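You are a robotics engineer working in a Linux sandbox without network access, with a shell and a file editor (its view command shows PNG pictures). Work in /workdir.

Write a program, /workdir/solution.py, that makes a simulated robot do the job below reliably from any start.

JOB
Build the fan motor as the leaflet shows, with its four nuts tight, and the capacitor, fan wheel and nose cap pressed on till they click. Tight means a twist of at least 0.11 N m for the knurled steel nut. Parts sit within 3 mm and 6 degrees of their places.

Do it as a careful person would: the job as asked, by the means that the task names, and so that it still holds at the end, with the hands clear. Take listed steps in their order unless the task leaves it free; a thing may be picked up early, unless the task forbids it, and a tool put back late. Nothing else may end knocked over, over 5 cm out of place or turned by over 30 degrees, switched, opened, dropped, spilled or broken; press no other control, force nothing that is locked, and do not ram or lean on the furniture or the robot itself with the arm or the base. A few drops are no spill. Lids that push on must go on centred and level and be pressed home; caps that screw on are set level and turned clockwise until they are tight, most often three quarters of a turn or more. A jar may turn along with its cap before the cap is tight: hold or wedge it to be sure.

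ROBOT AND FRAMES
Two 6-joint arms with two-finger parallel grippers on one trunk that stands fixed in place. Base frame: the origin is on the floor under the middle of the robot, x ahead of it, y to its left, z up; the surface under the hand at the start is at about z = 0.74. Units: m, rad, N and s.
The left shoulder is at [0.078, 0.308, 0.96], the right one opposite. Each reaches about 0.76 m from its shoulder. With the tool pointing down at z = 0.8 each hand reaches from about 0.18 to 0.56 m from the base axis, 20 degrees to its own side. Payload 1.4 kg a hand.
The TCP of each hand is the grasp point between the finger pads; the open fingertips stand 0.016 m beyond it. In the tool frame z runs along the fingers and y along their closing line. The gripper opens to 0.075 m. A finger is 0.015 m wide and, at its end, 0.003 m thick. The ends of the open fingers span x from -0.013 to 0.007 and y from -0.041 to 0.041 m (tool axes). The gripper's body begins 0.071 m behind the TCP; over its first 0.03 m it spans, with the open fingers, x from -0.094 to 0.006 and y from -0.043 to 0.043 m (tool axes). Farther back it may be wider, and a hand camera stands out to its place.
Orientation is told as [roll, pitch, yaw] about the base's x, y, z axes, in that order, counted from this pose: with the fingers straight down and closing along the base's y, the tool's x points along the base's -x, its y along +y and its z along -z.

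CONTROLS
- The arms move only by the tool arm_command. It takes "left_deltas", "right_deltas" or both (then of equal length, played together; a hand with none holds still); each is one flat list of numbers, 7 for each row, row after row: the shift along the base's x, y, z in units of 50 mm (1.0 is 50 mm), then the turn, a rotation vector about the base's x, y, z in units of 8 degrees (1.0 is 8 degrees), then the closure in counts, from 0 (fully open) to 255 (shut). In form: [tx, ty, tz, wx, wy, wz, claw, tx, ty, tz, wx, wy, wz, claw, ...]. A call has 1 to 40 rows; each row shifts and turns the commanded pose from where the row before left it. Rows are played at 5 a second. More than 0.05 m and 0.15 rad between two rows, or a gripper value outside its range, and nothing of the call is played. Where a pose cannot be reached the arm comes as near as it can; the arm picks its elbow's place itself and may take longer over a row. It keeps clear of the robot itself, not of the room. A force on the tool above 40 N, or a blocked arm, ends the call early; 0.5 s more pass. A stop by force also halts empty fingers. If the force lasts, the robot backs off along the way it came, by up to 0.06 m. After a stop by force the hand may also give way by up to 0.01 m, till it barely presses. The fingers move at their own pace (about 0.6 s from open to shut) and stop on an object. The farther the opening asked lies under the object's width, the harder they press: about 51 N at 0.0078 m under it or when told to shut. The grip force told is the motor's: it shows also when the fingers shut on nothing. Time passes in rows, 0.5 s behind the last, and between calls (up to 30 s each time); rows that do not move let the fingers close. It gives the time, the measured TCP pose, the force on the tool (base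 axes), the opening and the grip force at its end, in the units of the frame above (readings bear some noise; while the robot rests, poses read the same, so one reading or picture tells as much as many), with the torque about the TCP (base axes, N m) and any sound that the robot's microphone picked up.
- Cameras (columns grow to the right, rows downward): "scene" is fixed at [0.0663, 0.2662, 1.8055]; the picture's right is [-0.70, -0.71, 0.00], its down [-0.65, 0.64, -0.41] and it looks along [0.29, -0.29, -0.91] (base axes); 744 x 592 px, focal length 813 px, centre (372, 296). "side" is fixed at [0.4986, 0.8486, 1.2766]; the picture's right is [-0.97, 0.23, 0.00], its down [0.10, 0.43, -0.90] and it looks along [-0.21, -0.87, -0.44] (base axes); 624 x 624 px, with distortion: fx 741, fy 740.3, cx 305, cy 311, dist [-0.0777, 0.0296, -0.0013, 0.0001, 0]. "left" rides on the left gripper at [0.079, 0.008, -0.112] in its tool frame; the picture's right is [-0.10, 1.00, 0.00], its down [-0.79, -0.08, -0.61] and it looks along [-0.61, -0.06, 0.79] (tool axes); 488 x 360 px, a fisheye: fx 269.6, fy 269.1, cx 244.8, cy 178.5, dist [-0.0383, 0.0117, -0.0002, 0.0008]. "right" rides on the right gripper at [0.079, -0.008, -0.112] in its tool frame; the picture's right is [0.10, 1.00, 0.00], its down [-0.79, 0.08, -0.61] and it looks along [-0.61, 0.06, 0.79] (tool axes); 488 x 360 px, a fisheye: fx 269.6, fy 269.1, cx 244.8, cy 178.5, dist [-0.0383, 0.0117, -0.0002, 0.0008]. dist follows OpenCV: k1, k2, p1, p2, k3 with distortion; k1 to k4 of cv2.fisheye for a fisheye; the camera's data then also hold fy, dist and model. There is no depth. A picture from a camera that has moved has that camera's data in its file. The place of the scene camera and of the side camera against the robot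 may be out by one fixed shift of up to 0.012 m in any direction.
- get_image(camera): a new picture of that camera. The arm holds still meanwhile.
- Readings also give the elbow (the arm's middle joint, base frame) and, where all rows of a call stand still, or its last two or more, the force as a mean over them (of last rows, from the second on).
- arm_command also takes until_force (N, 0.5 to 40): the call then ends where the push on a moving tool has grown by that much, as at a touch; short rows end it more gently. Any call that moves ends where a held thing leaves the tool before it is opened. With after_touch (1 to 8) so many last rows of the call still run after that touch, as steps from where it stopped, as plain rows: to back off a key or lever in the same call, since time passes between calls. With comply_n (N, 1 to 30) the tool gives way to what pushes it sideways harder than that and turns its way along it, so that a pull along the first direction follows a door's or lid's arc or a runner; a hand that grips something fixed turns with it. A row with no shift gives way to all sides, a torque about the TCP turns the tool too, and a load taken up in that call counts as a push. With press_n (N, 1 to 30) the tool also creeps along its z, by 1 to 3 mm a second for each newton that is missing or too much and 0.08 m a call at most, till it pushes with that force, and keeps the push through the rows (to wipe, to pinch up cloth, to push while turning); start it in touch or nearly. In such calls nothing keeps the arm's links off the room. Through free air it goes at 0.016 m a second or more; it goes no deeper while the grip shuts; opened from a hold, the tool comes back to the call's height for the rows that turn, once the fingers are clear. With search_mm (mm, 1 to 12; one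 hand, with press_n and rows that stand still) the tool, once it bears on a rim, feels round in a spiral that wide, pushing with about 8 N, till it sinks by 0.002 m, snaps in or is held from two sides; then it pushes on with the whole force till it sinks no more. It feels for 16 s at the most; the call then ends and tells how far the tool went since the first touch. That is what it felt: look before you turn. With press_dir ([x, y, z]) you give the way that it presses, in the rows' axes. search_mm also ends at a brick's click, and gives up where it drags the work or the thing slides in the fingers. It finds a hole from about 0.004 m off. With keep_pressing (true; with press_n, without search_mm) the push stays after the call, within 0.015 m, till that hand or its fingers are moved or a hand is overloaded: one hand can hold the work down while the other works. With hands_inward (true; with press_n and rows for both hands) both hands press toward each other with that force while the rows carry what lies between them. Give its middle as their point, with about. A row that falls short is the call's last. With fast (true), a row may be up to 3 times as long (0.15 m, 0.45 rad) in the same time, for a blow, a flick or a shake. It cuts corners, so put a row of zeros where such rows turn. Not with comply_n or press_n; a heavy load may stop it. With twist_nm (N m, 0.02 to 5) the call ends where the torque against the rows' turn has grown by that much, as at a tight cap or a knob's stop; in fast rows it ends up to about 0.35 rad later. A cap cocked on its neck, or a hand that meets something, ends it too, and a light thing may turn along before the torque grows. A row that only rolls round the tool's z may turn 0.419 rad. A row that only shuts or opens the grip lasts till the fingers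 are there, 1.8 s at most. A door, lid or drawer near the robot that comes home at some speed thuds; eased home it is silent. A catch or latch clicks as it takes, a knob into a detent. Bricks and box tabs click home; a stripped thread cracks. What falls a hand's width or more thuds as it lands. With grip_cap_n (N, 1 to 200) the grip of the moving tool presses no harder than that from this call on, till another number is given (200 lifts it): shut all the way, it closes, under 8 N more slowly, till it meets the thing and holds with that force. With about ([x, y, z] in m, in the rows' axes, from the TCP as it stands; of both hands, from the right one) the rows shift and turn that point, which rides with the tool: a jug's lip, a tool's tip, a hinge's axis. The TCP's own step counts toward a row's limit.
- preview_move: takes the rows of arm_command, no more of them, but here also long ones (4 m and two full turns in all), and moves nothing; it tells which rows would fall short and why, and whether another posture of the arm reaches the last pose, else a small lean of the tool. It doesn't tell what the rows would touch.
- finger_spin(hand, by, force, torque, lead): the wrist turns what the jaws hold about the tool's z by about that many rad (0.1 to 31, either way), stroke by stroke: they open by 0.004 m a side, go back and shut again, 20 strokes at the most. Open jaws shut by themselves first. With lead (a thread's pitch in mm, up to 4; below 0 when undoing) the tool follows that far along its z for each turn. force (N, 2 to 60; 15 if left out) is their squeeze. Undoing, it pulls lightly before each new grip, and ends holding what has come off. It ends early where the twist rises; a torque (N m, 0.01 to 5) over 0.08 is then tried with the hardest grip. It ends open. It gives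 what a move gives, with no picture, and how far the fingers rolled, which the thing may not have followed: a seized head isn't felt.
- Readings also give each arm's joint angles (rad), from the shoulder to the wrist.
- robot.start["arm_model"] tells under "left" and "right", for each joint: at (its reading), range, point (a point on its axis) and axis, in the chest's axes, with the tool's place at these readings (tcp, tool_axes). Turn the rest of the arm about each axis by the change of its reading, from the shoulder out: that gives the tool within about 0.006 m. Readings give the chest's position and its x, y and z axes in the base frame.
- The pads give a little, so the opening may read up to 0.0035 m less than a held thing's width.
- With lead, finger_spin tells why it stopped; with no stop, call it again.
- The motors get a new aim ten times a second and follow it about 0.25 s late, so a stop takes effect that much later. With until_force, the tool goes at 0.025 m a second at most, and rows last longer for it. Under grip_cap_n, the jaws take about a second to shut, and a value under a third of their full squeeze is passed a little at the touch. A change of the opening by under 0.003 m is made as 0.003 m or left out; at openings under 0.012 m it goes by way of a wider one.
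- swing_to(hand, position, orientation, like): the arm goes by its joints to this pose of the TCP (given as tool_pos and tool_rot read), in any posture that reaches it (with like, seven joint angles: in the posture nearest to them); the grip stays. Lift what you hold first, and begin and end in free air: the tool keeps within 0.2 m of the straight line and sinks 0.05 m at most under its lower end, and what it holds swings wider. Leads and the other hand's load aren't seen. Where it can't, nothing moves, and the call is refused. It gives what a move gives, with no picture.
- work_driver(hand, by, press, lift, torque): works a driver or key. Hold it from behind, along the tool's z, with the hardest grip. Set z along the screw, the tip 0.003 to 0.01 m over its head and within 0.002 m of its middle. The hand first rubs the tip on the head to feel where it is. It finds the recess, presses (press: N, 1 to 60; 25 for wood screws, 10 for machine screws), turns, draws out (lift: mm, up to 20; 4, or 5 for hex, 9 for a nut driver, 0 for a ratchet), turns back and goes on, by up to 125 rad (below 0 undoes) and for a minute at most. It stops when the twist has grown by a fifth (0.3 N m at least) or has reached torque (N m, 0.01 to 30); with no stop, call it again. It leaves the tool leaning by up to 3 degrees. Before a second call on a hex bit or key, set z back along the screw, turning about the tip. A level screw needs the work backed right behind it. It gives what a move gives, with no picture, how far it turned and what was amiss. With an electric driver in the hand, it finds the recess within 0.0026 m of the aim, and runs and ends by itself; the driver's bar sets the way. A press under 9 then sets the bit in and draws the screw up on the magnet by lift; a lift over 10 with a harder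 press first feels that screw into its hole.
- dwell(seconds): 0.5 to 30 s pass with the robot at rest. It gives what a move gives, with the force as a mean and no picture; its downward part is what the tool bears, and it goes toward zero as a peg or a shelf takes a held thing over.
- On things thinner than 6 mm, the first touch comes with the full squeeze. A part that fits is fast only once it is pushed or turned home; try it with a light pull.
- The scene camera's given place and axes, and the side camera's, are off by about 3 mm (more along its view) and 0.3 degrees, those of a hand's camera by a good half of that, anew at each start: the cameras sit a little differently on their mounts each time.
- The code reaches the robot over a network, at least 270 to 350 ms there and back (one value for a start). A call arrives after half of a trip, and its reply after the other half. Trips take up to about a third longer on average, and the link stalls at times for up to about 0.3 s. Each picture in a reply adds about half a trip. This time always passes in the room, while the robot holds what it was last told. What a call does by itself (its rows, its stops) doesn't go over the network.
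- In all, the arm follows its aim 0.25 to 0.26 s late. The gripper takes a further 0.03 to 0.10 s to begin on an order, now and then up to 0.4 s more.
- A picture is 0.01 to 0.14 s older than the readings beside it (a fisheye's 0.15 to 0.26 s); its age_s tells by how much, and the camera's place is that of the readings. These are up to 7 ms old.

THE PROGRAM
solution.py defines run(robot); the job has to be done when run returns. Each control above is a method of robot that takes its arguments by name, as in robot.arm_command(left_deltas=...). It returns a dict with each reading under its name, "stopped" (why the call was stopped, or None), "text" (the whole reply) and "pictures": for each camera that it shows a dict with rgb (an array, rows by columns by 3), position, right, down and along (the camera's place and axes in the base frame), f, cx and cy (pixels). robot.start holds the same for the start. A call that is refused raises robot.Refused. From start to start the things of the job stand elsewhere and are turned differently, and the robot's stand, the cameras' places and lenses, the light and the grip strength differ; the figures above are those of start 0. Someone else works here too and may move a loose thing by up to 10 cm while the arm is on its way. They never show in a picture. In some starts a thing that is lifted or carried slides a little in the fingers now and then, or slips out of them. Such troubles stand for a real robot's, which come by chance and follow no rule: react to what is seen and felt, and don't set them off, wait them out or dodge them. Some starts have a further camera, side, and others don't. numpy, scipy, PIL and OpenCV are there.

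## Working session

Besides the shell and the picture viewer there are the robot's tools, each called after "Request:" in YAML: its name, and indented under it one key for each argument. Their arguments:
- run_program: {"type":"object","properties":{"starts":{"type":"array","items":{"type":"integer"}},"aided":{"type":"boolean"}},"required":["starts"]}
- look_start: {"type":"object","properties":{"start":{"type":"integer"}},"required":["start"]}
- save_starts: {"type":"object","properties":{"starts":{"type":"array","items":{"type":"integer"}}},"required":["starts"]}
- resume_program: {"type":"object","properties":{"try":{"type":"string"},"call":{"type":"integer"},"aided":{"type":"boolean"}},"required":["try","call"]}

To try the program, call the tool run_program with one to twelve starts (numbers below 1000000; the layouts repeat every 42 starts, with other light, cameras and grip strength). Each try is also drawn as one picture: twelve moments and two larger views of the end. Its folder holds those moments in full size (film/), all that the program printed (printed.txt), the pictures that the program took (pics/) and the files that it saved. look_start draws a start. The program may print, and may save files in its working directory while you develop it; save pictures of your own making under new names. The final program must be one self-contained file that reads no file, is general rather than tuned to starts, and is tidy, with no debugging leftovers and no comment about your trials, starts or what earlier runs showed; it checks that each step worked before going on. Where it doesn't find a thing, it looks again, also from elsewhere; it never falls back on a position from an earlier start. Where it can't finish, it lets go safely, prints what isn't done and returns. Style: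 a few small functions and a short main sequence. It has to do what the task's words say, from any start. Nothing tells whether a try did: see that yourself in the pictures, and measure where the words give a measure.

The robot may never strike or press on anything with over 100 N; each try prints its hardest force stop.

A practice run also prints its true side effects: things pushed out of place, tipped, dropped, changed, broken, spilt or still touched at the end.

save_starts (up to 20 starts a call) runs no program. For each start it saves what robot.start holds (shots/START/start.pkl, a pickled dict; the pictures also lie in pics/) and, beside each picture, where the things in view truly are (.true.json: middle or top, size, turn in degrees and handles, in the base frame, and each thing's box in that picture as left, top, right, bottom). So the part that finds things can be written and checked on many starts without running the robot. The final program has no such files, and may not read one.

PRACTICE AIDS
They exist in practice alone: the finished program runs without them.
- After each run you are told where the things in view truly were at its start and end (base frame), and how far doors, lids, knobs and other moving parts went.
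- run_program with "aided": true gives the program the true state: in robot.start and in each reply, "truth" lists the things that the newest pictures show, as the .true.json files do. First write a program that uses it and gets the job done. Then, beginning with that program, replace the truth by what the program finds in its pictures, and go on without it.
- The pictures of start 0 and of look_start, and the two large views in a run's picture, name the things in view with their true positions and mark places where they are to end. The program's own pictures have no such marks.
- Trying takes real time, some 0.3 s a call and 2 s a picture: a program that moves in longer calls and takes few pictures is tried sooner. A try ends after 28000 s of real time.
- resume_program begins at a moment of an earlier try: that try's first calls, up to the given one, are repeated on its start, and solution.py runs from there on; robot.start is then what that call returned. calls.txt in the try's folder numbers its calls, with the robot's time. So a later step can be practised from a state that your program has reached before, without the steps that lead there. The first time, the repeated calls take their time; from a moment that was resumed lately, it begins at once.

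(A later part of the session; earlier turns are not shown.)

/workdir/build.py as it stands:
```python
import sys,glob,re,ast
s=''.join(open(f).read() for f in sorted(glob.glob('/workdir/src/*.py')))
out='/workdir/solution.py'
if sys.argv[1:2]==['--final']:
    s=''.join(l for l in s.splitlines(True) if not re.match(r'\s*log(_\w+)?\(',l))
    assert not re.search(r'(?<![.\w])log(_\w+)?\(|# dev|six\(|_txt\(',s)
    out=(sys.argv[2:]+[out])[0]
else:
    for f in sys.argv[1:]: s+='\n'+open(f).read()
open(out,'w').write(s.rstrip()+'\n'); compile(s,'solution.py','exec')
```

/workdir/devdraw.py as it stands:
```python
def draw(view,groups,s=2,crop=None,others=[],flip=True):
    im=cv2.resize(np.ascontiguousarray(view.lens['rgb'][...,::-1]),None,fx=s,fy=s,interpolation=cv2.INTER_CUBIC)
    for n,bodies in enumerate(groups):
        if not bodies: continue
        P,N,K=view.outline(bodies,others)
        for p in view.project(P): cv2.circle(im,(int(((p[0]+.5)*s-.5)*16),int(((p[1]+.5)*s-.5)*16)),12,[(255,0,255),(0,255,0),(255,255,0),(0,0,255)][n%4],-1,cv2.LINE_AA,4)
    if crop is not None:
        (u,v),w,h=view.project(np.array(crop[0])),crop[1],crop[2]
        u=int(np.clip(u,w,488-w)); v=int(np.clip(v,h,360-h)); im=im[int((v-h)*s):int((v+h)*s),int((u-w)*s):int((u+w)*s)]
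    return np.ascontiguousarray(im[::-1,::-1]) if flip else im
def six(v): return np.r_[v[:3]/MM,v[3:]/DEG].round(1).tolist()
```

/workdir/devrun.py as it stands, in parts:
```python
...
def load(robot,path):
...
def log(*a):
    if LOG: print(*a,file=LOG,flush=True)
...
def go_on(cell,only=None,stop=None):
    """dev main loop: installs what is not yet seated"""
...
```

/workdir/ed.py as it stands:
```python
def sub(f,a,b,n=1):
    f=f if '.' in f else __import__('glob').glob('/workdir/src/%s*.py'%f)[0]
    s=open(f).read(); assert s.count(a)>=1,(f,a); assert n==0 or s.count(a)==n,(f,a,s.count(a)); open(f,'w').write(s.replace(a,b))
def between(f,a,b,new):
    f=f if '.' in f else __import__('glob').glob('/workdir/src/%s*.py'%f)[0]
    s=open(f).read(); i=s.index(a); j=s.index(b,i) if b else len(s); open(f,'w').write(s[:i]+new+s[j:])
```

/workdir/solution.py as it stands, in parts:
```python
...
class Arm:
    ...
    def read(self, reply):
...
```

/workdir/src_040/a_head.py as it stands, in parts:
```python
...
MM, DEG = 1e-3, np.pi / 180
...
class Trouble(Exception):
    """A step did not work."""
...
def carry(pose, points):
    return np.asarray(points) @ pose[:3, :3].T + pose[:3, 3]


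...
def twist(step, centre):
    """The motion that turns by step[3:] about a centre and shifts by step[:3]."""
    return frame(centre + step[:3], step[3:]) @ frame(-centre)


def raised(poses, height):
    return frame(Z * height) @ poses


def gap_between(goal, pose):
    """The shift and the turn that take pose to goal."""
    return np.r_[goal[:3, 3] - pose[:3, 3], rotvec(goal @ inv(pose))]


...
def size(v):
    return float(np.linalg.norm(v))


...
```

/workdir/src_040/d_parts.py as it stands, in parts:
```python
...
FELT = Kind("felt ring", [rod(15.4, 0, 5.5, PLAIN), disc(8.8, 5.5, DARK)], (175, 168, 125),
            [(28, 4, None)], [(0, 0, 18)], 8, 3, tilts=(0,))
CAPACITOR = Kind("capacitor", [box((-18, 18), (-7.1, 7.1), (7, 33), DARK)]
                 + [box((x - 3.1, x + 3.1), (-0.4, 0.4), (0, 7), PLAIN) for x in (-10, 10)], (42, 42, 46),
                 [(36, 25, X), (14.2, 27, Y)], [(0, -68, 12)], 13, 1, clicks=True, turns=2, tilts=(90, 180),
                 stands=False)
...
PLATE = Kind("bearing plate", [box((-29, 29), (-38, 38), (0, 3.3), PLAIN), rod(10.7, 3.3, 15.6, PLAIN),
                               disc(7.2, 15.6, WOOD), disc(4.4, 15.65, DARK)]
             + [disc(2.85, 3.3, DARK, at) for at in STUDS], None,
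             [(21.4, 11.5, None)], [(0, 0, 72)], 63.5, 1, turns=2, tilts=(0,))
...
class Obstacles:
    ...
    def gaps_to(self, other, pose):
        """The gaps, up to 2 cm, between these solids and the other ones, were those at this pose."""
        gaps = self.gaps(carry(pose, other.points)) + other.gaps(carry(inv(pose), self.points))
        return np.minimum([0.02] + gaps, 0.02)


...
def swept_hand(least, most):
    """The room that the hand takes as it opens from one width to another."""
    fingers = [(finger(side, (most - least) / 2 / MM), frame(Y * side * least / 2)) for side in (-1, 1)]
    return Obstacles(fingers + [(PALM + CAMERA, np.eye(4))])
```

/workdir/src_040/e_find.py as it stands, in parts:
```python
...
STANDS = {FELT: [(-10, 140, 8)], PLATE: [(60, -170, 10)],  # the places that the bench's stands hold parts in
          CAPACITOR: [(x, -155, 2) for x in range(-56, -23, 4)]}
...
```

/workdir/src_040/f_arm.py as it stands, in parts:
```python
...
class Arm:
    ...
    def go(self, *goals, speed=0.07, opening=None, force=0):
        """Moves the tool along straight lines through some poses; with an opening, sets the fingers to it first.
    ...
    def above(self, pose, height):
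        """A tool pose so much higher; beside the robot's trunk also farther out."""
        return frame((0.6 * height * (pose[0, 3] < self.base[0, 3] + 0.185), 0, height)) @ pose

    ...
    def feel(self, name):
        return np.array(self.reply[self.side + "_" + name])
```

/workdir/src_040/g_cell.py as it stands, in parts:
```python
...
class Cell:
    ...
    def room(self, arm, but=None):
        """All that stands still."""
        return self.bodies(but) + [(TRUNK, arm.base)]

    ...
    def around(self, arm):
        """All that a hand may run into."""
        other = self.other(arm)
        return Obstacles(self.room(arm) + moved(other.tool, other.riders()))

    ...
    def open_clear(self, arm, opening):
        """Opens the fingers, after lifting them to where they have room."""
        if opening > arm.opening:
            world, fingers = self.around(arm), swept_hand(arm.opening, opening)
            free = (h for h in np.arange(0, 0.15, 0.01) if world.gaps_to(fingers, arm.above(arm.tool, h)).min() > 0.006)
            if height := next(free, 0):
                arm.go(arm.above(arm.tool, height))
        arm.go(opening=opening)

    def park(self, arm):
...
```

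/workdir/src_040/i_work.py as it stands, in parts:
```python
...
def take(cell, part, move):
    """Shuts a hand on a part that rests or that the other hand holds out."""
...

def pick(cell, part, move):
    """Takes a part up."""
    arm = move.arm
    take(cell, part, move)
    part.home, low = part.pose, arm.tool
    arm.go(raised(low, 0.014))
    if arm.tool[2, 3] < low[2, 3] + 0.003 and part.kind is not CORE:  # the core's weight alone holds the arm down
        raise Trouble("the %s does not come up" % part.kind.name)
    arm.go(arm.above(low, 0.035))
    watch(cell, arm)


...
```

```bash
cd /workdir; grep -v "cross ends" runs/041_start724790/log.txt | cut -c1-200
```

```text
MOVE seat 1.1 capacitor at [-53.0, -153.0, 22.0] tilt 2 yaw 1 right head 1 lean 20 q [-0.1, 0.3, 0.7, 0.2, 0.1, -0.0] -> right head 0 lean 20 q [0.2, 0.4, 0.5, 0.3, -0.0, 0.2] 
  refit capacitor q 0.83 n 59 [-0.4, -0.1, -0.0, -1.5, -0.0, -1.4]
  other   own 0.71
   settle [-0.2, -0.7, 0.1] lead [-0.2  0.3  0.1 -0.4 -0.2  0.2]
  refit capacitor q 0.70 n 66 [0.4, -0.0, 0.0, -0.5, -0.2, -0.2]
   settle [0.0, 0.2, -0.3] lead [-0.1  0.3  0.1 -0.5 -0.3  0.2]
  gap 14.0 force 51.0
  refit capacitor q 0.61 n 53 [-0.1, -0.0, 0.2, -0.0, -0.6, -0.5]
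  hold off plan [-0.1, 0.1, 0.1, 0.2, -0.6, 0.4]
CHECKPOINT taken call 65 t 176.7 real 94 cpu 5
start [0.0, 0.0, 0.0, 0.0, -0.0, -0.0] [0.1 0.1 3.6] [0.02 0.08 0.06] gap 14.0 
lift 4 [0.2, -0.9, 0.8, 0.1, -0.1, -0.0] [ 2.6  0.2 -7.9] [ 0.02 -0.06  0.02] gap 14.0 
lift 8 [0.1, -0.9, 2.0, 0.1, -0.0, -0.2] [  2.2   2.1 -19.2] [ 0.03 -0.24  0.06] gap 14.0 
lift 12 [-8.0, 1.1, 3.2, 0.6, 1.9, -0.6] [  4.9  -0.4 -22.1] [ 0.06 -0.06 -0.07] gap 14.0 
down [-7.7, -0.1, 0.2, 0.4, 1.9, -0.8] [-7.6 -0.5 13.9] [-0.04 -0.03 -0.09] gap 14.0 
rock 0 1 [-7.6, -3.7, 0.8, 9.6, 1.6, -0.0] [-6.2  5.9  5.6] [-0.77  0.12 -0.14] gap 14.0 
rock 0 -1 [-7.7, 6.9, 0.6, -8.8, 2.0, -0.5] [-8.7 -2.5  8. ] [ 0.61 -0.05 -0.05] gap 14.0 
rock 1 1 [-8.0, -4.7, 1.6, 10.4, 1.6, -0.6] [-2.7  3.1  1.3] [-0.4   0.05 -0.07] gap 14.0 
rock 1 -1 [-7.8, 6.9, 2.0, -9.1, 2.1, -0.3] [-6.9 -1.   6.4] [ 0.19 -0.01 -0.03] gap 14.0 
rock 2 1 [-8.3, -4.5, 2.6, 10.4, 1.7, -1.0] [-4.3  2.1  5. ] [ 0.    0.14 -0.09] gap 14.0 
rock 2 -1 [-7.0, 6.2, 4.1, -9.5, 2.0, 0.2] [-6.5  0.8  6.7] [0.08 0.02 0.02] gap 14.0 
rock 3 1 [-2.4, -6.7, 4.4, 10.0, 0.1, -0.8] [-3.4  1.   1.8] [ 0.    0.1  -0.06] gap 14.0 
rock 3 -1 [-0.8, 3.9, 4.4, -9.9, 0.5, -0.1] [ 1.4 -0.7  0.5] [0.06 0.06 0.04] gap 14.0 
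rock 4 1 [0.4, -6.9, 5.7, 9.8, -0.3, -0.6] [-0.9  0.5  0.6] [-0.06  0.02 -0.03] gap 14.0 
rock 4 -1 [0.2, 4.9, 5.6, -9.9, 0.0, -0.1] [ 0.8 -0.3 -0.1] [0.05 0.02 0.06] gap 14.0 
rock 5 1 [0.7, -7.9, 6.1, 9.4, -0.2, -0.7] [-2.5 -0.4  0.5] [-0.03  0.   -0.09] gap 14.0 
rock 5 -1 [1.5, 5.8, 6.3, -9.8, 0.0, -0.0] [-0.3 -0.4  2.5] [0.04 0.01 0.09] gap 14.0 
rock 6 1 [0.7, -6.7, 7.4, 9.4, -0.3, -0.9] [-2.1  0.7  1.2] [-0.06  0.03 -0.01] gap 14.0 
rock 6 -1 [1.8, 5.1, 8.3, -9.6, -0.2, -0.1] [-1.6 -0.4  1.6] [ 0.08 -0.01  0.06] gap 14.0 
rock 7 1 [0.6, -7.2, 8.5, 9.5, -0.1, -0.6] [-2.5  0.7  0. ] [-0.06 -0.07 -0.07] gap 14.0 
rock 7 -1 [0.7, 5.1, 7.9, -10.0, 0.1, 0.0] [-4.9 -0.8  0.8] [ 0.   -0.03  0.  ] gap 14.0 
up [1.5, -0.5, 12.8, -0.1, -0.2, -0.7] [ 2.3  0.5 -1. ] [-0.01  0.01 -0.03] gap 14.0 
up [-1.6, -2.1, 32.3, -0.4, 0.2, -0.6] [-0.3  0.4 -2.9] [ 0.03 -0.03 -0.03] gap 14.0 
  watch firm 0.68 n 50 [0.0, -0.1, 0.1, -0.2, -0.0, -0.2] slid 0.72 [-0.1, -0.1, 0.3, -0.2, -0.2, -0.5]
```

```bash
cd /workdir && grep -n "STANDS" -A4 src/*.py | head -40; cat > e_41.py <<'E'
from ed import *
sub('g_cell','''        """Opens the fingers, after lifting them to where they have room."""
        if opening > arm.opening:
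            world, fingers = self.around(arm), swept_hand(arm.opening, opening)
            free = (h for h in np.arange(0, 0.15, 0.01) if world.gaps_to(fingers, arm.above(arm.tool, h)).min() > 0.006)
            if height := next(free, 0):
                arm.go(arm.above(arm.tool, height))
        arm.go(opening=opening)
''','''        """Sets the fingers to an opening, after lifting them to where they have room."""
        world, fingers = self.around(arm), swept_hand(*sorted((arm.opening, opening)))
        free = (h for h in np.arange(0, 0.15, 0.01) if world.gaps_to(fingers, arm.above(arm.tool, h)).min() > 0.006)
        if height := next(free, 0):
            arm.go(arm.above(arm.tool, height + 0.005))
        log('   open_clear',height)
        arm.go(opening=opening)
        if arm.opening > opening + 0.006 and arm.feel("grip_force") > 1.5:
            raise Trouble("the fingers shut on something")
''')
sub('i_work','''def pick(cell, part, move):
    """Takes a part up."""
    arm = move.arm
    take(cell, part, move)
    part.home, low = part.pose, arm.tool
''','''def work_loose(arm):
    """Rocks the held capacitor while drawing it up, if it stands beside its stand's slots, where a blade wedges."""
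    low, pose = arm.tool, arm.tool @ arm.hold
    if pose[2, 2] > 0.9 and 3 < size(pose[:2, 3] / MM - STANDS[CAPACITOR][0][:2]) < 30:
        for k in range(12):
            rock = twist(np.r_[0, 0, 0, (-1) ** k * 10 * DEG * pose[:3, 0]], carry(pose, 0.007 * Z))
            arm.go(raised(rock @ low, (3 + k / 2) * MM))
            log('  rock',six(gap_between(arm.tool,low)),arm.feel('force'),arm.feel('moment'))


def pick(cell, part, move):
    """Takes a part up."""
    arm = move.arm
    take(cell, part, move)
    part.home, low = part.pose, arm.tool
    if part.kind is CAPACITOR:
        work_loose(arm)
''')
E
python3 e_41.py; grep -n "def go_on" -A28 devrun.py
```

```text
src/e_find.py:5:STANDS = {FELT: [(-10, 140, 8)], PLATE: [(60, -170, 10)],  # the places that the bench's stands hold parts in
src/e_find.py-6-          CAPACITOR: [(x, -155, 2) for x in range(-56, -23, 4)]}
src/e_find.py-7-
src/e_find.py-8-
src/e_find.py-9-def floor_at(points):
--
src/e_find.py:169:    if kind in STANDS:
src/e_find.py:170:        stands = np.array(STANDS[kind]) * MM
src/e_find.py-171-        part = match(views, kind, [(frame(stand), spread(2, 1, 2, 5)) for stand in stands], known)
src/e_find.py-172-        if part.quality > (LIKELY if hard else 0.45) and cdist([part.middle[:2]], stands[:, :2]).min() < 3 * MM:
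src/e_find.py-173-            return [part]
src/e_find.py-174-        places.append(stands.mean(0))
71:def go_on(cell,only=None,stop=None):
72-    """dev main loop: installs what is not yet seated"""
73-    for n,(kind,k) in enumerate([(kind,k) for kind in STEPS for k in range(len(kind.seats))]):
74-        if k<sum(p.kind is kind and p.seat is not None for p in cell.parts) or only and kind not in only: continue
75-        name='%02d%s'%(n,kind.name.split()[-1]); log('=====',name)
76-        LIMIT['troubles']=LIMIT['each']
77-        try: install(cell,kind,kind.seats[k])
78-        except Exception as e:
79-            log('FAILED',traceback.format_exc()); print('FAILED',name,repr(e)); save(cell,'fail')
80-            if kind not in (CAPACITOR,FELT) or 'real time' in repr(e): return
81-            try: clear_hands(cell)
82-            except Exception as e: log('FAILED',traceback.format_exc()); return
83-        finally: dump('s_%s.jpg'%name)
84-        save(cell,name)
85-        if stop and name.startswith(stop): break
86-    for arm in cell.arms: cell.park(arm)
87-    print('done')
88-def begin(robot):
89-    cell=Cell(Spy(robot)); cell.find_bench(); chatty(); return cell
```

```bash
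cd /workdir && cat > e_42.py <<'E'
from ed import *
sub('e_find','''STANDS = {FELT: [(-10, 140, 8)], PLATE: [(60, -170, 10)],  # the places that the bench's stands hold parts in
          CAPACITOR: [(x, -155, 2) for x in range(-56, -23, 4)]}
''','''IN_SLOTS = np.array([-40, -155, 2])  # the capacitor's place with its blades in the slots of its stand
STANDS = {FELT: [(-10, 140, 8)], PLATE: [(60, -170, 10)],  # the places that the bench's stands hold parts in
          CAPACITOR: [IN_SLOTS + (x, 0, 0) for x in range(-16, 17, 4)]}
''')
sub('i_work','3 < size(pose[:2, 3] / MM - STANDS[CAPACITOR][0][:2]) < 30','4 < size(pose[:3, 3] / MM - IN_SLOTS) < 30')
E
python3 e_42.py; grep -h "MOVE.*capacitor at \[-[345]" runs/039*/log.txt runs/040*/log.txt | cut -c1-70 | sort | uniq -c | head -40
cat > xw.py <<'E'
def run(robot):
    cell=load(robot,'/workdir/runs/040_start724790/ck_00bush.pkl')
    LIMIT.update(real=900,each=3)
    go_on(cell,stop='01')
E
python3 build.py devdraw.py devrun.py xw.py
```

```text
      1 MOVE seat 1.1 capacitor at [-53.0, -153.0, 22.0] tilt 2 yaw 1 right he
      2 MOVE seat 1.2 capacitor at [-40.0, -155.0, 21.0] tilt 1 yaw 0 right he
      4 MOVE seat 1.2 capacitor at [-40.0, -155.0, 22.0] tilt 0 yaw 0 right he
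      1 MOVE seat 1.4 capacitor at [-40.0, -155.0, 22.0] tilt 2 yaw 0 right he
      1 MOVE seat 1.6 capacitor at [-40.0, -155.0, 22.0] tilt 1 yaw 0 right he
      1 MOVE seat 2.6 capacitor at [-44.0, -154.0, 21.0] tilt 2 yaw 0 right he
      1 MOVE seat 3.0 capacitor at [-46.0, -153.0, 22.0] tilt 4 yaw 0 right he
```

Request:
resume_program:
  try: "040_start724790"
  call: 57

```text
start 724790: the program ran to its end; ended at 241 s after 45 calls; force stops 0; side effects: none; picture: runs/042_start724790/film.png
truly, at the start (base frame, m): bronze bush middle [0.528, -0.113, 0.759], turned 16.0 degrees; oil felt ring middle [0.429, -0.02, 0.762], turned -90.0 degrees; wound motor core middle [0.484, 0.09, 0.769], turned -90.0 degrees; motor rotor middle [0.299, 0.003, 0.813], turned -122.0 degrees; red shaft collar middle [0.486, 0.006, 0.757], turned -107.0 degrees; black stud sleeve middle [0.371, 0.186, 0.76], turned 144.0 degrees; black stud sleeve middle [0.288, -0.176, 0.76], turned -62.0 degrees; black stud sleeve middle [0.397, 0.023, 0.76], turned 104.0 degrees; black stud sleeve middle [0.288, -0.067, 0.76], turned -31.0 degrees; bearing plate middle [0.499, -0.33, 0.769], turned -90.0 degrees; knurled steel nut middle [0.245, -0.317, 0.758], turned 153.0 degrees; knurled steel nut middle [0.41, -0.368, 0.758], turned -4.0 degrees; knurled steel nut middle [0.34, -0.543, 0.758], turned -41.0 degrees; knurled steel nut middle [0.355, -0.402, 0.758], turned 88.0 degrees; black run capacitor middle [0.386, -0.313, 0.77], turned -90.0 degrees; teal fan wheel middle [0.449, -0.497, 0.769], turned -89.0 degrees
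truly, at the end (base frame, m): bronze bush middle [0.439, -0.16, 0.769], turned 60.0 degrees; oil felt ring middle [0.429, -0.02, 0.762], turned -90.0 degrees; wound motor core middle [0.484, 0.09, 0.769], turned -90.0 degrees; motor rotor middle [0.299, 0.003, 0.813], turned -122.0 degrees; red shaft collar middle [0.486, 0.006, 0.757], turned -107.0 degrees; black stud sleeve middle [0.371, 0.186, 0.76], turned 144.0 degrees; black stud sleeve middle [0.288, -0.176, 0.76], turned -62.0 degrees; black stud sleeve middle [0.397, 0.023, 0.76], turned 104.0 degrees; black stud sleeve middle [0.288, -0.067, 0.76], turned -31.0 degrees; bearing plate middle [0.499, -0.33, 0.769], turned -90.0 degrees; knurled steel nut middle [0.245, -0.317, 0.758], turned 153.0 degrees; knurled steel nut middle [0.41, -0.368, 0.758], turned -4.0 degrees; knurled steel nut middle [0.34, -0.543, 0.758], turned -41.0 degrees; knurled steel nut middle [0.355, -0.402, 0.758], turned 88.0 degrees; black run capacitor middle [0.439, -0.228, 0.78], turned -90.0 degrees; teal fan wheel middle [0.45, -0.498, 0.769], turned -89.0 degrees
done
```

```bash
cd /workdir && grep -h "rock\|open_clear\|HEARD\|TROUBLE" runs/042_start724790/log.txt | cut -c1-150; grep -A22 "MOVE.*capacitor at \[-4[46]" runs/039*/log.txt runs/040*/log.txt | grep "MOVE\|look\|HEARD\|TROUBLE" | cut -c1-140
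cat > xw.py <<'E'
def run(robot):
    cell=load(robot,'/workdir/runs/040_start713005/ck_03core.pkl')
    LIMIT.update(real=900,each=3)
    go_on(cell,stop='06')
E
python3 build.py devdraw.py devrun.py xw.py
```

```text
   open_clear 0.0
  rock [-0.1, -5.4, 0.5, 9.2, -0.2, 0.5] [-4.3  7.7  0. ] [-0.98 -0.02 -0.08]
  rock [0.2, 5.3, 1.7, -9.3, 0.0, -0.5] [ 1.2 -5.4 -3.2] [0.71 0.07 0.09]
  rock [-0.2, -6.2, 1.6, 9.5, -0.0, -0.1] [-3.7  4.6  1.5] [-0.51  0.03 -0.06]
  rock [-0.3, 5.6, 2.7, -9.5, 0.2, -0.0] [-0.7 -1.6  2.2] [0.25 0.04 0.03]
  rock [-0.2, -6.0, 3.1, 9.7, 0.2, -0.3] [-4.5  2.5  3. ] [-0.04 -0.03 -0.01]
  rock [-0.6, 5.4, 5.1, -9.9, 0.0, -0.2] [-4.1 -0.8  1.4] [0.03 0.02 0.02]
  rock [0.1, -7.1, 5.4, 9.5, -0.1, -0.7] [ 0.5 -0.2  0.6] [-0.05  0.03 -0.06]
  rock [-0.3, 5.8, 5.2, -9.9, 0.0, 0.2] [-3.1 -0.1  0.8] [ 0.04 -0.03  0.02]
  rock [0.4, -6.9, 5.0, 9.5, 0.2, -0.8] [-5.1  1.7  2. ] [-0.07 -0.02 -0.09]
  rock [0.5, 5.6, 6.6, -10.0, 0.1, 0.1] [-3.2 -0.8  0.3] [ 0.04 -0.03  0.08]
  rock [-0.0, -6.9, 6.9, 9.2, -0.1, -0.6] [-1.7  0.4  1.5] [-0.06  0.04 -0.03]
  rock [0.7, 4.7, 7.5, -9.9, -0.1, 0.1] [-0.6  0.6  1.5] [0.04 0.05 0.05]
  HEARD snap call 96
runs/040_start724790/log.txt:MOVE seat 2.6 capacitor at [-44.0, -154.0, 21.0] tilt 2 yaw 0 right head 0 lean -10 q [-0.1, 0.8, 0.0, 0.9, 0.1
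runs/040_start724790/log.txt-   look q 0.48 n 876 [-1.6, 0.0, -0.9, -0.2, 0.7, -0.4]
runs/040_start724790/log.txt-   look q 0.47 n 855 [0.1, 0.0, -0.4, -0.1, 0.3, -0.3]
runs/040_start724790/log.txt-TROUBLE the fingers missed the capacitor call 260
runs/040_start724790/log.txt-   look q 0.44 n 873 [1.6, 1.2, 0.4, -0.4, -0.3, 0.8]
runs/040_start724790/log.txt-   look q 0.42 n 888 [0.2, 0.2, -0.2, -0.2, 0.0, 0.1]
runs/040_start724790/log.txt:MOVE seat 3.0 capacitor at [-46.0, -153.0, 22.0] tilt 4 yaw 0 right head -90 lean -20 q [-0.3, 0.6, 0.4, 0.6, 0
runs/040_start724790/log.txt-   look q 0.41 n 602 [2.1, 0.1, -0.3, 0.3, -0.6, 0.1]
runs/040_start724790/log.txt-TROUBLE the capacitor is not where it was call 272
runs/040_start724790/log.txt-   look q 0.40 n 793 [1.4, 1.0, 0.5, -0.3, -0.2, 0.6]
runs/040_start724790/log.txt-   look q 0.43 n 941 [-0.0, 0.2, -0.3, -0.2, 0.1, 0.1]
runs/040_start724790/log.txt-   look q 0.67 n 330 [0.1, 2.5, 0.2, 0.3, 0.1, 0.2]
runs/040_start724790/log.txt-   look q 0.64 n 361 [0.8, 2.0, -0.1, -0.4, -0.2, 0.1]
runs/040_start724790/log.txt-   look q 0.50 n 749 [0.6, 1.9, -0.2, -0.1, -0.0, 0.2]
runs/040_start724790/log.txt-   look q 0.50 n 713 [0.8, -0.4, -0.5, -0.0, 0.2, 0.2]
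```

Request:
resume_program:
  try: "040_start713005"
  call: 248

```text
start 713005: the program ran to its end; ended at 698 s after 100 calls; force stops 0; side effects: none; picture: runs/043_start713005/film.png
truly, at the start (base frame, m): bronze bush middle [0.633, 0.058, 0.759], turned -146.0 degrees; oil felt ring middle [0.529, 0.08, 0.762], turned -90.0 degrees; wound motor core middle [0.585, 0.181, 0.769], turned 56.0 degrees; motor rotor middle [0.416, 0.011, 0.813], turned -114.0 degrees; red shaft collar middle [0.441, -0.05, 0.757], turned -60.0 degrees; black stud sleeve middle [0.407, 0.312, 0.76], turned -141.0 degrees; black stud sleeve middle [0.373, 0.063, 0.76], turned 30.0 degrees; black stud sleeve middle [0.58, 0.112, 0.76], turned -14.0 degrees; black stud sleeve middle [0.436, 0.159, 0.76], turned 1.0 degrees; bearing plate middle [0.599, -0.23, 0.769], turned -90.0 degrees; knurled steel nut middle [0.336, -0.093, 0.747], turned 96.0 degrees; knurled steel nut middle [0.422, -0.278, 0.758], turned 104.0 degrees; knurled steel nut middle [0.486, -0.487, 0.747], turned 138.0 degrees; knurled steel nut middle [0.378, -0.485, 0.747], turned -147.0 degrees; black run capacitor middle [0.459, -0.219, 0.758], turned 9.0 degrees; teal fan wheel middle [0.549, -0.378, 0.77], turned -90.0 degrees
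truly, at the end (base frame, m): bronze bush middle [0.538, -0.061, 0.769], turned -176.0 degrees; oil felt ring middle [0.538, -0.06, 0.772], turned -90.0 degrees; wound motor core middle [0.538, -0.061, 0.796], turned -91.0 degrees; motor rotor middle [0.538, -0.061, 0.825], turned -130.0 degrees; red shaft collar middle [0.539, -0.061, 0.813], turned -91.0 degrees; black stud sleeve middle [0.407, 0.312, 0.76], turned -141.0 degrees; black stud sleeve middle [0.373, 0.063, 0.76], turned 30.0 degrees; black stud sleeve middle [0.58, 0.112, 0.76], turned -13.0 degrees; black stud sleeve middle [0.559, -0.091, 0.814], turned 17.0 degrees; bearing plate middle [0.599, -0.23, 0.769], turned -90.0 degrees; knurled steel nut middle [0.336, -0.093, 0.747], turned 96.0 degrees; knurled steel nut middle [0.422, -0.278, 0.758], turned 104.0 degrees; knurled steel nut middle [0.486, -0.487, 0.747], turned 138.0 degrees; knurled steel nut middle [0.378, -0.485, 0.747], turned -147.0 degrees; black run capacitor middle [0.539, -0.129, 0.78], turned 90.0 degrees; teal fan wheel middle [0.549, -0.378, 0.77], turned -90.0 degrees
done
```

```bash
cd /workdir; grep -h "=====\|open_clear\|HEARD\|TROUBLE\|seated" runs/043_start713005/log.txt | cut -c1-150; for s in 509032 464480 601444 728118 370300 191429 356201 176761 562852 7446; do echo "== $s: $(sed -n '/===== 16cap/,$p' runs/040_start$s/log.txt | grep "HEARD\|seated" | tr '\n' ' ' | cut -c1-200)"; grep -h TROUBLE runs/040_start$s/log.txt; done
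```

```text
===== 04rotor
   open_clear 0.01
  seated q 0.75 n 84 lift -0.0 [0.1, -0.1, -0.0, 0.0, 0.2, -0.0]
===== 05collar
   open_clear 0.03
  seated q 0.39 n 18 lift 0.4 [-0.0, -0.0, 0.4, -0.1, -0.0, -0.0]
===== 06sleeve
   open_clear 0.0
  seated q 0.60 n 27 lift -0.3 [0.0, -0.0, -0.3, -0.1, -0.2, 0.0]
== 509032:   HEARD snap call 870   seated q 0.77 n 43 lift 1.5 [-0.1, 0.1, 1.5, 0.1, 0.2, -0.1] 
TROUBLE the sleeve is not where it was call 246
== 464480:   HEARD snap call 987   seated q 0.81 n 42 lift 1.5 [-0.1, -0.1, 1.5, -0.2, 0.2, 0.0] 
TROUBLE the sleeve is not where it was call 268
== 601444:   HEARD snap call 926   seated q 0.82 n 43 lift 1.8 [-0.1, 0.2, 1.8, 0.1, 0.2, -0.1] 
TROUBLE the arm does not get there call 415
== 728118:   HEARD snap call 929   seated q 0.63 n 44 lift 1.4 [-0.0, -0.3, 1.4, -0.3, 0.1, 0.0] 
TROUBLE the sleeve is not where it was call 272
== 370300:   HEARD snap call 1022   seated q 0.70 n 42 lift 1.4 [-0.1, -0.2, 1.4, -0.1, 0.2, 0.1] 
== 191429:   HEARD snap call 997   seated q 0.67 n 42 lift 1.6 [-0.2, -0.1, 1.6, -0.2, 0.2, -0.1] 
TROUBLE the nut lies in another way call 644
TROUBLE the nut lies in another way call 786
TROUBLE the nut lies in another way call 814
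== 356201:   HEARD snap call 865   seated q 0.69 n 43 lift 1.3 [0.1, -0.3, 1.3, -0.3, -0.1, -0.0] 
== 176761:   HEARD snap call 1003   seated q 0.78 n 42 lift 2.1 [-0.1, -0.0, 2.1, -0.2, 0.1, -0.0] 
== 562852:   HEARD snap call 1076   seated q 0.70 n 44 lift 1.5 [-0.2, 0.0, 1.5, -0.2, 0.2, -0.1] 
TROUBLE the hand is pushed aside as it turns a nut call 690
TROUBLE the hand is pushed aside as it turns a nut call 709
== 7446:   HEARD snap call 1047   seated q 0.72 n 44 lift 1.4 [-0.2, -0.1, 1.4, -0.1, 0.1, -0.1] 
TROUBLE the sleeve is not where it was call 273
```

```bash
cd /workdir && cp -r src src_043 && python3 build.py --final && python3 lint.py solution.py | grep -v "unused local"; wc -l solution.py; awk 'length>120' solution.py | wc -l; grep -n "log\b\|log_\|open(" solution.py | head; python3 -c "
import ast;ast.parse(open('solution.py').read());print('ok')
import random;random.seed(77)
print([random.randrange(100,23000)*42+l for l in (8,11,21,23,27,29,33,39,13,38,17,35)])"; cp solution.py v/final_044.py; grep -n "def open_clear" -A11 solution.py; grep -n "def work_loose" -A24 solution.py
```

```text
unused globals ['run']
unused defs ['run']
unused attrs []
1726 solution.py
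0
262:        score = trust * np.log(total / 0.3).sum(1) - 0.5 * (steps ** 2).sum(1)
541:    ratio = np.log((colours + 15) / (np.array(tint or (150, 150, 150), np.float32) + 15))
ok
[352010, 452729, 275751, 335183, 270003, 162569, 406509, 659649, 772015, 845582, 331481, 204407]
1045:    def open_clear(self, arm, opening):
1046-        """Sets the fingers to an opening, after lifting them to where they have room."""
1047-        world, fingers = self.around(arm), swept_hand(*sorted((arm.opening, opening)))
1048-        free = (h for h in np.arange(0, 0.15, 0.01) if world.gaps_to(fingers, arm.above(arm.tool, h)).min() > 0.006)
1049-        if height := next(free, 0):
1050-            arm.go(arm.above(arm.tool, height + 0.005))
1051-        arm.go(opening=opening)
1052-        if arm.opening > opening + 0.006 and arm.feel("grip_force") > 1.5:
1053-            raise Trouble("the fingers shut on something")
1054-
1055-    def park(self, arm):
1056-        side = np.sign(arm.shoulder[1, 3])
1410:def work_loose(arm):
1411-    """Rocks the held capacitor while drawing it up, if it stands beside its stand's slots, where a blade wedges."""
1412-    low, pose = arm.tool, arm.tool @ arm.hold
1413-    if pose[2, 2] > 0.9 and 4 < size(pose[:3, 3] / MM - IN_SLOTS) < 30:
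1414-        for k in range(12):
1415-            rock = twist(np.r_[0, 0, 0, (-1) ** k * 10 * DEG * pose[:3, 0]], carry(pose, 0.007 * Z))
1416-            arm.go(raised(rock @ low, (3 + k / 2) * MM))
1417-
1418-
1419-def pick(cell, part, move):
1420-    """Takes a part up."""
1421-    arm = move.arm
1422-    take(cell, part, move)
1423-    part.home, low = part.pose, arm.tool
1424-    if part.kind is CAPACITOR:
1425-        work_loose(arm)
1426-    arm.go(raised(low, 0.014))
1427-    if arm.tool[2, 3] < low[2, 3] + 0.003 and part.kind is not CORE:  # the core's weight alone holds the arm down
1428-        raise Trouble("the %s does not come up" % part.kind.name)
1429-    arm.go(arm.above(low, 0.035))
1430-    watch(cell, arm)
1431-
1432-
1433-def hand_over(cell, planner, move):
1434-    """Holds the part out and takes it with the other hand. Gives that hand's move."""
```

Request:
run_program:
  starts: [352010,452729,275751,335183,270003,162569]
  aided: false

```text
start 352010: the program ran to its end; ended at 2428 s after 1019 calls; force stops 0; side effects: none; picture: runs/044_start352010/film.png
truly, at the start (base frame, m): bronze bush middle [0.4, 0.05, 0.759], turned -10.0 degrees; oil felt ring middle [0.479, 0.03, 0.762], turned -90.0 degrees; wound motor core middle [0.534, 0.14, 0.769], turned -90.0 degrees; motor rotor middle [0.357, -0.033, 0.813], turned -158.0 degrees; red shaft collar middle [0.579, -0.027, 0.757], turned -147.0 degrees; black stud sleeve middle [0.421, 0.236, 0.76], turned 81.0 degrees; black stud sleeve middle [0.46, 0.091, 0.76], turned -136.0 degrees; black stud sleeve middle [0.446, 0.165, 0.76], turned 61.0 degrees; black stud sleeve middle [0.547, 0.078, 0.76], turned -139.0 degrees; bearing plate middle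 [0.549, -0.28, 0.769], turned -90.0 degrees; knurled steel nut middle [0.298, -0.143, 0.758], turned -10.0 degrees; knurled steel nut middle [0.28, -0.462, 0.747], turned -168.0 degrees; knurled steel nut middle [0.368, -0.39, 0.758], turned -176.0 degrees; knurled steel nut middle [0.38, -0.514, 0.758], turned 4.0 degrees; black run capacitor middle [0.343, -0.272, 0.758], turned 59.0 degrees; teal fan wheel middle [0.497, -0.439, 0.77], turned 26.0 degrees
truly, at the end (base frame, m): bronze bush middle [0.489, -0.109, 0.769], turned -9.0 degrees; oil felt ring middle [0.489, -0.11, 0.772], turned -91.0 degrees; wound motor core middle [0.489, -0.109, 0.796], turned -91.0 degrees; motor rotor middle [0.49, -0.109, 0.825], turned -172.0 degrees; red shaft collar middle [0.49, -0.109, 0.813], turned 123.0 degrees; black stud sleeve middle [0.51, -0.08, 0.814], turned 37.0 degrees; black stud sleeve middle [0.468, -0.08, 0.814], turned -153.0 degrees; black stud sleeve middle [0.51, -0.14, 0.814], turned 109.0 degrees; black stud sleeve middle [0.468, -0.14, 0.814], turned -154.0 degrees; bearing plate middle [0.489, -0.109, 0.831], turned -90.0 degrees; knurled steel nut middle [0.469, -0.079, 0.834], turned -162.0 degrees; knurled steel nut middle [0.511, -0.08, 0.834], turned -12.0 degrees; knurled steel nut middle [0.51, -0.14, 0.834], turned 133.0 degrees; knurled steel nut middle [0.468, -0.139, 0.834], turned 42.0 degrees; black run capacitor middle [0.489, -0.178, 0.78], turned 89.0 degrees; teal fan wheel middle [0.496, -0.105, 0.868], turned 30.0 degrees
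trying again: the arm does not get there
trying again: the sleeve is not where it was

start 452729: the program ran to its end; ended at 2361 s after 992 calls; force stops 0; side effects: none; picture: runs/044_start452729/film.png
truly, at the start (base frame, m): bronze bush middle [0.581, -0.182, 0.759], turned 141.0 degrees; oil felt ring middle [0.479, -0.02, 0.762], turned -90.0 degrees; wound motor core middle [0.497, 0.113, 0.769], turned -67.0 degrees; motor rotor middle [0.38, 0.02, 0.813], turned -168.0 degrees; red shaft collar middle [0.468, -0.06, 0.757], turned 60.0 degrees; black stud sleeve middle [0.39, 0.225, 0.76], turned -43.0 degrees; black stud sleeve middle [0.358, 0.114, 0.76], turned -37.0 degrees; black stud sleeve middle [0.352, -0.081, 0.76], turned -76.0 degrees; black stud sleeve middle [0.46, 0.04, 0.76], turned 94.0 degrees; bearing plate middle [0.549, -0.33, 0.769], turned -90.0 degrees; knurled steel nut middle [0.299, -0.092, 0.758], turned 89.0 degrees; knurled steel nut middle [0.587, -0.401, 0.758], turned -87.0 degrees; knurled steel nut middle [0.326, -0.505, 0.758], turned 9.0 degrees; knurled steel nut middle [0.328, -0.433, 0.758], turned -136.0 degrees; black run capacitor middle [0.303, -0.196, 0.758], turned 145.0 degrees; teal fan wheel middle [0.496, -0.499, 0.768], turned 91.0 degrees
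truly, at the end (base frame, m): bronze bush middle [0.49, -0.16, 0.769], turned 178.0 degrees; oil felt ring middle [0.49, -0.16, 0.772], turned -90.0 degrees; wound motor core middle [0.489, -0.161, 0.796], turned 90.0 degrees; motor rotor middle [0.49, -0.16, 0.825], turned 161.0 degrees; red shaft collar middle [0.489, -0.16, 0.813], turned -4.0 degrees; black stud sleeve middle [0.468, -0.19, 0.814], turned -96.0 degrees; black stud sleeve middle [0.511, -0.13, 0.814], turned -37.0 degrees; black stud sleeve middle [0.51, -0.19, 0.814], turned -154.0 degrees; black stud sleeve middle [0.469, -0.13, 0.814], turned 19.0 degrees; bearing plate middle [0.49, -0.16, 0.831], turned -91.0 degrees; knurled steel nut middle [0.511, -0.13, 0.834], turned 44.0 degrees; knurled steel nut middle [0.469, -0.19, 0.834], turned -121.0 degrees; knurled steel nut middle [0.511, -0.19, 0.834], turned -16.0 degrees; knurled steel nut middle [0.469, -0.13, 0.834], turned -107.0 degrees; black run capacitor middle [0.49, -0.228, 0.78], turned 90.0 degrees; teal fan wheel middle [0.483, -0.156, 0.868], turned 151.0 degrees
trying again: the arm does not get there
trying again: the nut is not where it was

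start 275751: the program ran to its end; ended at 2719 s after 1106 calls; force stops 0; side effects: none; picture: runs/044_start275751/film.png
truly, at the start (base frame, m): bronze bush middle [0.621, -0.099, 0.759], turned 132.0 degrees; oil felt ring middle [0.529, 0.08, 0.762], turned -90.0 degrees; wound motor core middle [0.371, 0.21, 0.769], turned -38.0 degrees; motor rotor middle [0.476, 0.22, 0.813], turned 98.0 degrees; red shaft collar middle [0.637, -0.019, 0.757], turned -33.0 degrees; black stud sleeve middle [0.378, 0.326, 0.76], turned -2.0 degrees; black stud sleeve middle [0.443, 0.126, 0.76], turned -10.0 degrees; black stud sleeve middle [0.468, 0.164, 0.76], turned 121.0 degrees; black stud sleeve middle [0.42, -0.1, 0.76], turned 58.0 degrees; bearing plate middle [0.599, -0.23, 0.769], turned -90.0 degrees; knurled steel nut middle [0.352, 0.012, 0.758], turned 121.0 degrees; knurled steel nut middle [0.354, -0.316, 0.758], turned 68.0 degrees; knurled steel nut middle [0.39, -0.393, 0.758], turned 150.0 degrees; knurled steel nut middle [0.444, -0.384, 0.758], turned -39.0 degrees; black run capacitor middle [0.405, -0.205, 0.758], turned -178.0 degrees; teal fan wheel middle [0.549, -0.378, 0.77], turned -90.0 degrees
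truly, at the end (base frame, m): bronze bush middle [0.54, -0.061, 0.769], turned 163.0 degrees; oil felt ring middle [0.54, -0.061, 0.772], turned -138.0 degrees; wound motor core middle [0.54, -0.061, 0.796], turned 89.0 degrees; motor rotor middle [0.54, -0.061, 0.825], turned 65.0 degrees; red shaft collar middle [0.54, -0.061, 0.813], turned -13.0 degrees; black stud sleeve middle [0.519, -0.09, 0.814], turned -85.0 degrees; black stud sleeve middle [0.52, -0.03, 0.814], turned -17.0 degrees; black stud sleeve middle [0.561, -0.09, 0.814], turned 145.0 degrees; black stud sleeve middle [0.561, -0.031, 0.814], turned 56.0 degrees; bearing plate middle [0.541, -0.061, 0.831], turned -91.0 degrees; knurled steel nut middle [0.561, -0.091, 0.834], turned 54.0 degrees; knurled steel nut middle [0.519, -0.09, 0.834], turned 48.0 degrees; knurled steel nut middle [0.519, -0.03, 0.834], turned 129.0 degrees; knurled steel nut middle [0.561, -0.031, 0.834], turned -10.0 degrees; black run capacitor middle [0.54, -0.128, 0.779], turned 89.0 degrees; teal fan wheel middle [0.54, -0.069, 0.868], turned -90.0 degrees
trying again: the right arm stopped in row 12 (right hand): the held thing left the tool; the commanded pose is now the measured one
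trying again: the arm does not get there

start 335183: the program ran to its end; ended at 2189 s after 948 calls; force stops 0; side effects: none; picture: runs/044_start335183/film.png
truly, at the start (base frame, m): bronze bush middle [0.576, -0.185, 0.759], turned 34.0 degrees; oil felt ring middle [0.479, -0.02, 0.762], turned -90.0 degrees; wound motor core middle [0.543, 0.06, 0.769], turned 27.0 degrees; motor rotor middle [0.397, 0.11, 0.813], turned 47.0 degrees; red shaft collar middle [0.582, -0.106, 0.757], turned 34.0 degrees; black stud sleeve middle [0.552, 0.179, 0.76], turned -112.0 degrees; black stud sleeve middle [0.359, -0.129, 0.76], turned 54.0 degrees; black stud sleeve middle [0.383, 0.036, 0.76], turned -39.0 degrees; black stud sleeve middle [0.364, -0.008, 0.76], turned -15.0 degrees; bearing plate middle [0.549, -0.33, 0.769], turned -90.0 degrees; knurled steel nut middle [0.3, -0.067, 0.758], turned -9.0 degrees; knurled steel nut middle [0.283, -0.577, 0.747], turned 68.0 degrees; knurled steel nut middle [0.395, -0.479, 0.758], turned 162.0 degrees; knurled steel nut middle [0.38, -0.544, 0.758], turned -128.0 degrees; black run capacitor middle [0.498, -0.324, 0.758], turned 8.0 degrees; teal fan wheel middle [0.516, -0.504, 0.768], turned 4.0 degrees
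truly, at the end (base frame, m): bronze bush middle [0.489, -0.16, 0.769], turned 58.0 degrees; oil felt ring middle [0.489, -0.16, 0.772], turned -92.0 degrees; wound motor core middle [0.489, -0.16, 0.796], turned 89.0 degrees; motor rotor middle [0.49, -0.16, 0.825], turned 16.0 degrees; red shaft collar middle [0.489, -0.16, 0.813], turned 2.0 degrees; black stud sleeve middle [0.468, -0.189, 0.814], turned -144.0 degrees; black stud sleeve middle [0.468, -0.13, 0.814], turned -7.0 degrees; black stud sleeve middle [0.509, -0.19, 0.814], turned -147.0 degrees; black stud sleeve middle [0.51, -0.13, 0.814], turned -30.0 degrees; bearing plate middle [0.49, -0.16, 0.831], turned -91.0 degrees; knurled steel nut middle [0.469, -0.13, 0.834], turned -117.0 degrees; knurled steel nut middle [0.51, -0.19, 0.834], turned -67.0 degrees; knurled steel nut middle [0.511, -0.13, 0.834], turned -160.0 degrees; knurled steel nut middle [0.468, -0.19, 0.834], turned -134.0 degrees; black run capacitor middle [0.489, -0.228, 0.78], turned 89.0 degrees; teal fan wheel middle [0.496, -0.156, 0.868], turned 30.0 degrees
trying again: the sleeve is not where it was

start 270003: the program ran to its end; ended at 2576 s after 1174 calls; force stops 0; side effects: none; picture: runs/044_start270003/film.png
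truly, at the start (base frame, m): bronze bush middle [0.449, 0.046, 0.759], turned 2.0 degrees; oil felt ring middle [0.529, 0.13, 0.762], turned -90.0 degrees; wound motor core middle [0.621, 0.167, 0.769], turned 93.0 degrees; motor rotor middle [0.413, 0.268, 0.813], turned -93.0 degrees; red shaft collar middle [0.63, 0.097, 0.757], turned 2.0 degrees; black stud sleeve middle [0.486, 0.324, 0.76], turned -152.0 degrees; black stud sleeve middle [0.407, 0.084, 0.76], turned -114.0 degrees; black stud sleeve middle [0.436, 0.145, 0.76], turned 52.0 degrees; black stud sleeve middle [0.46, 0.198, 0.76], turned 88.0 degrees; bearing plate middle [0.599, -0.18, 0.769], turned -90.0 degrees; knurled steel nut middle [0.335, 0.052, 0.747], turned 74.0 degrees; knurled steel nut middle [0.452, -0.209, 0.758], turned 8.0 degrees; knurled steel nut middle [0.392, -0.265, 0.758], turned 108.0 degrees; knurled steel nut middle [0.389, -0.306, 0.758], turned -90.0 degrees; black run capacitor middle [0.344, 0.105, 0.758], turned -166.0 degrees; teal fan wheel middle [0.533, -0.378, 0.764], turned 138.0 degrees
truly, at the end (base frame, m): bronze bush middle [0.54, -0.009, 0.769], turned 1.0 degrees; oil felt ring middle [0.54, -0.009, 0.772], turned -138.0 degrees; wound motor core middle [0.54, -0.009, 0.796], turned 90.0 degrees; motor rotor middle [0.54, -0.009, 0.825], turned -123.0 degrees; red shaft collar middle [0.54, -0.009, 0.813], turned -40.0 degrees; black stud sleeve middle [0.519, 0.02, 0.814], turned 165.0 degrees; black stud sleeve middle [0.561, 0.02, 0.814], turned -144.0 degrees; black stud sleeve middle [0.519, -0.04, 0.814], turned 52.0 degrees; black stud sleeve middle [0.561, -0.04, 0.814], turned 100.0 degrees; bearing plate middle [0.54, -0.009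, 0.831], turned -91.0 degrees; knurled steel nut middle [0.519, 0.021, 0.834], turned -16.0 degrees; knurled steel nut middle [0.561, 0.02, 0.834], turned -13.0 degrees; knurled steel nut middle [0.561, -0.04, 0.834], turned 132.0 degrees; knurled steel nut middle [0.519, -0.039, 0.834], turned -112.0 degrees; black run capacitor middle [0.54, -0.078, 0.78], turned 90.0 degrees; teal fan wheel middle [0.533, -0.005, 0.868], turned 151.0 degrees
trying again: the arm does not get over the seat
trying again: the sleeve is not where it was
trying again: the nose cap does not go in

start 162569: the program ran to its end; ended at 2614 s after 1062 calls; force stops 0; side effects: none; picture: runs/044_start162569/film.png
truly, at the start (base frame, m): bronze bush middle [0.642, -0.015, 0.759], turned -80.0 degrees; oil felt ring middle [0.529, 0.13, 0.762], turned -90.0 degrees; wound motor core middle [0.539, 0.255, 0.769], turned 147.0 degrees; motor rotor middle [0.397, 0.227, 0.813], turned -176.0 degrees; red shaft collar middle [0.492, 0.071, 0.757], turned -133.0 degrees; black stud sleeve middle [0.347, 0.354, 0.76], turned 113.0 degrees; black stud sleeve middle [0.434, -0.054, 0.76], turned 84.0 degrees; black stud sleeve middle [0.375, 0.018, 0.76], turned -122.0 degrees; black stud sleeve middle [0.372, -0.05, 0.76], turned -31.0 degrees; bearing plate middle [0.599, -0.18, 0.769], turned -90.0 degrees; knurled steel nut middle [0.346, 0.036, 0.758], turned -8.0 degrees; knurled steel nut middle [0.352, -0.292, 0.758], turned -127.0 degrees; knurled steel nut middle [0.45, -0.324, 0.758], turned 55.0 degrees; knurled steel nut middle [0.391, -0.378, 0.758], turned -9.0 degrees; black run capacitor middle [0.537, -0.15, 0.758], turned 26.0 degrees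; teal fan wheel middle [0.551, -0.378, 0.766], turned -7.0 degrees
truly, at the end (base frame, m): bronze bush middle [0.54, -0.01, 0.769], turned -116.0 degrees; oil felt ring middle [0.54, -0.01, 0.772], turned -138.0 degrees; wound motor core middle [0.54, -0.01, 0.796], turned 90.0 degrees; motor rotor middle [0.54, -0.01, 0.825], turned 149.0 degrees; red shaft collar middle [0.539, -0.01, 0.813], turned -125.0 degrees; black stud sleeve middle [0.519, -0.04, 0.814], turned 102.0 degrees; black stud sleeve middle [0.56, -0.04, 0.814], turned 111.0 degrees; black stud sleeve middle [0.562, 0.02, 0.814], turned -132.0 degrees; black stud sleeve middle [0.52, 0.019, 0.814], turned -17.0 degrees; bearing plate middle [0.541, -0.01, 0.831], turned -91.0 degrees; knurled steel nut middle [0.519, 0.02, 0.834], turned -42.0 degrees; knurled steel nut middle [0.561, -0.04, 0.834], turned -120.0 degrees; knurled steel nut middle [0.519, -0.04, 0.834], turned 55.0 degrees; knurled steel nut middle [0.561, 0.02, 0.834], turned 27.0 degrees; black run capacitor middle [0.539, -0.078, 0.78], turned -90.0 degrees; teal fan wheel middle [0.547, -0.007, 0.868], turned 28.0 degrees
trying again: the core is not where it was
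```

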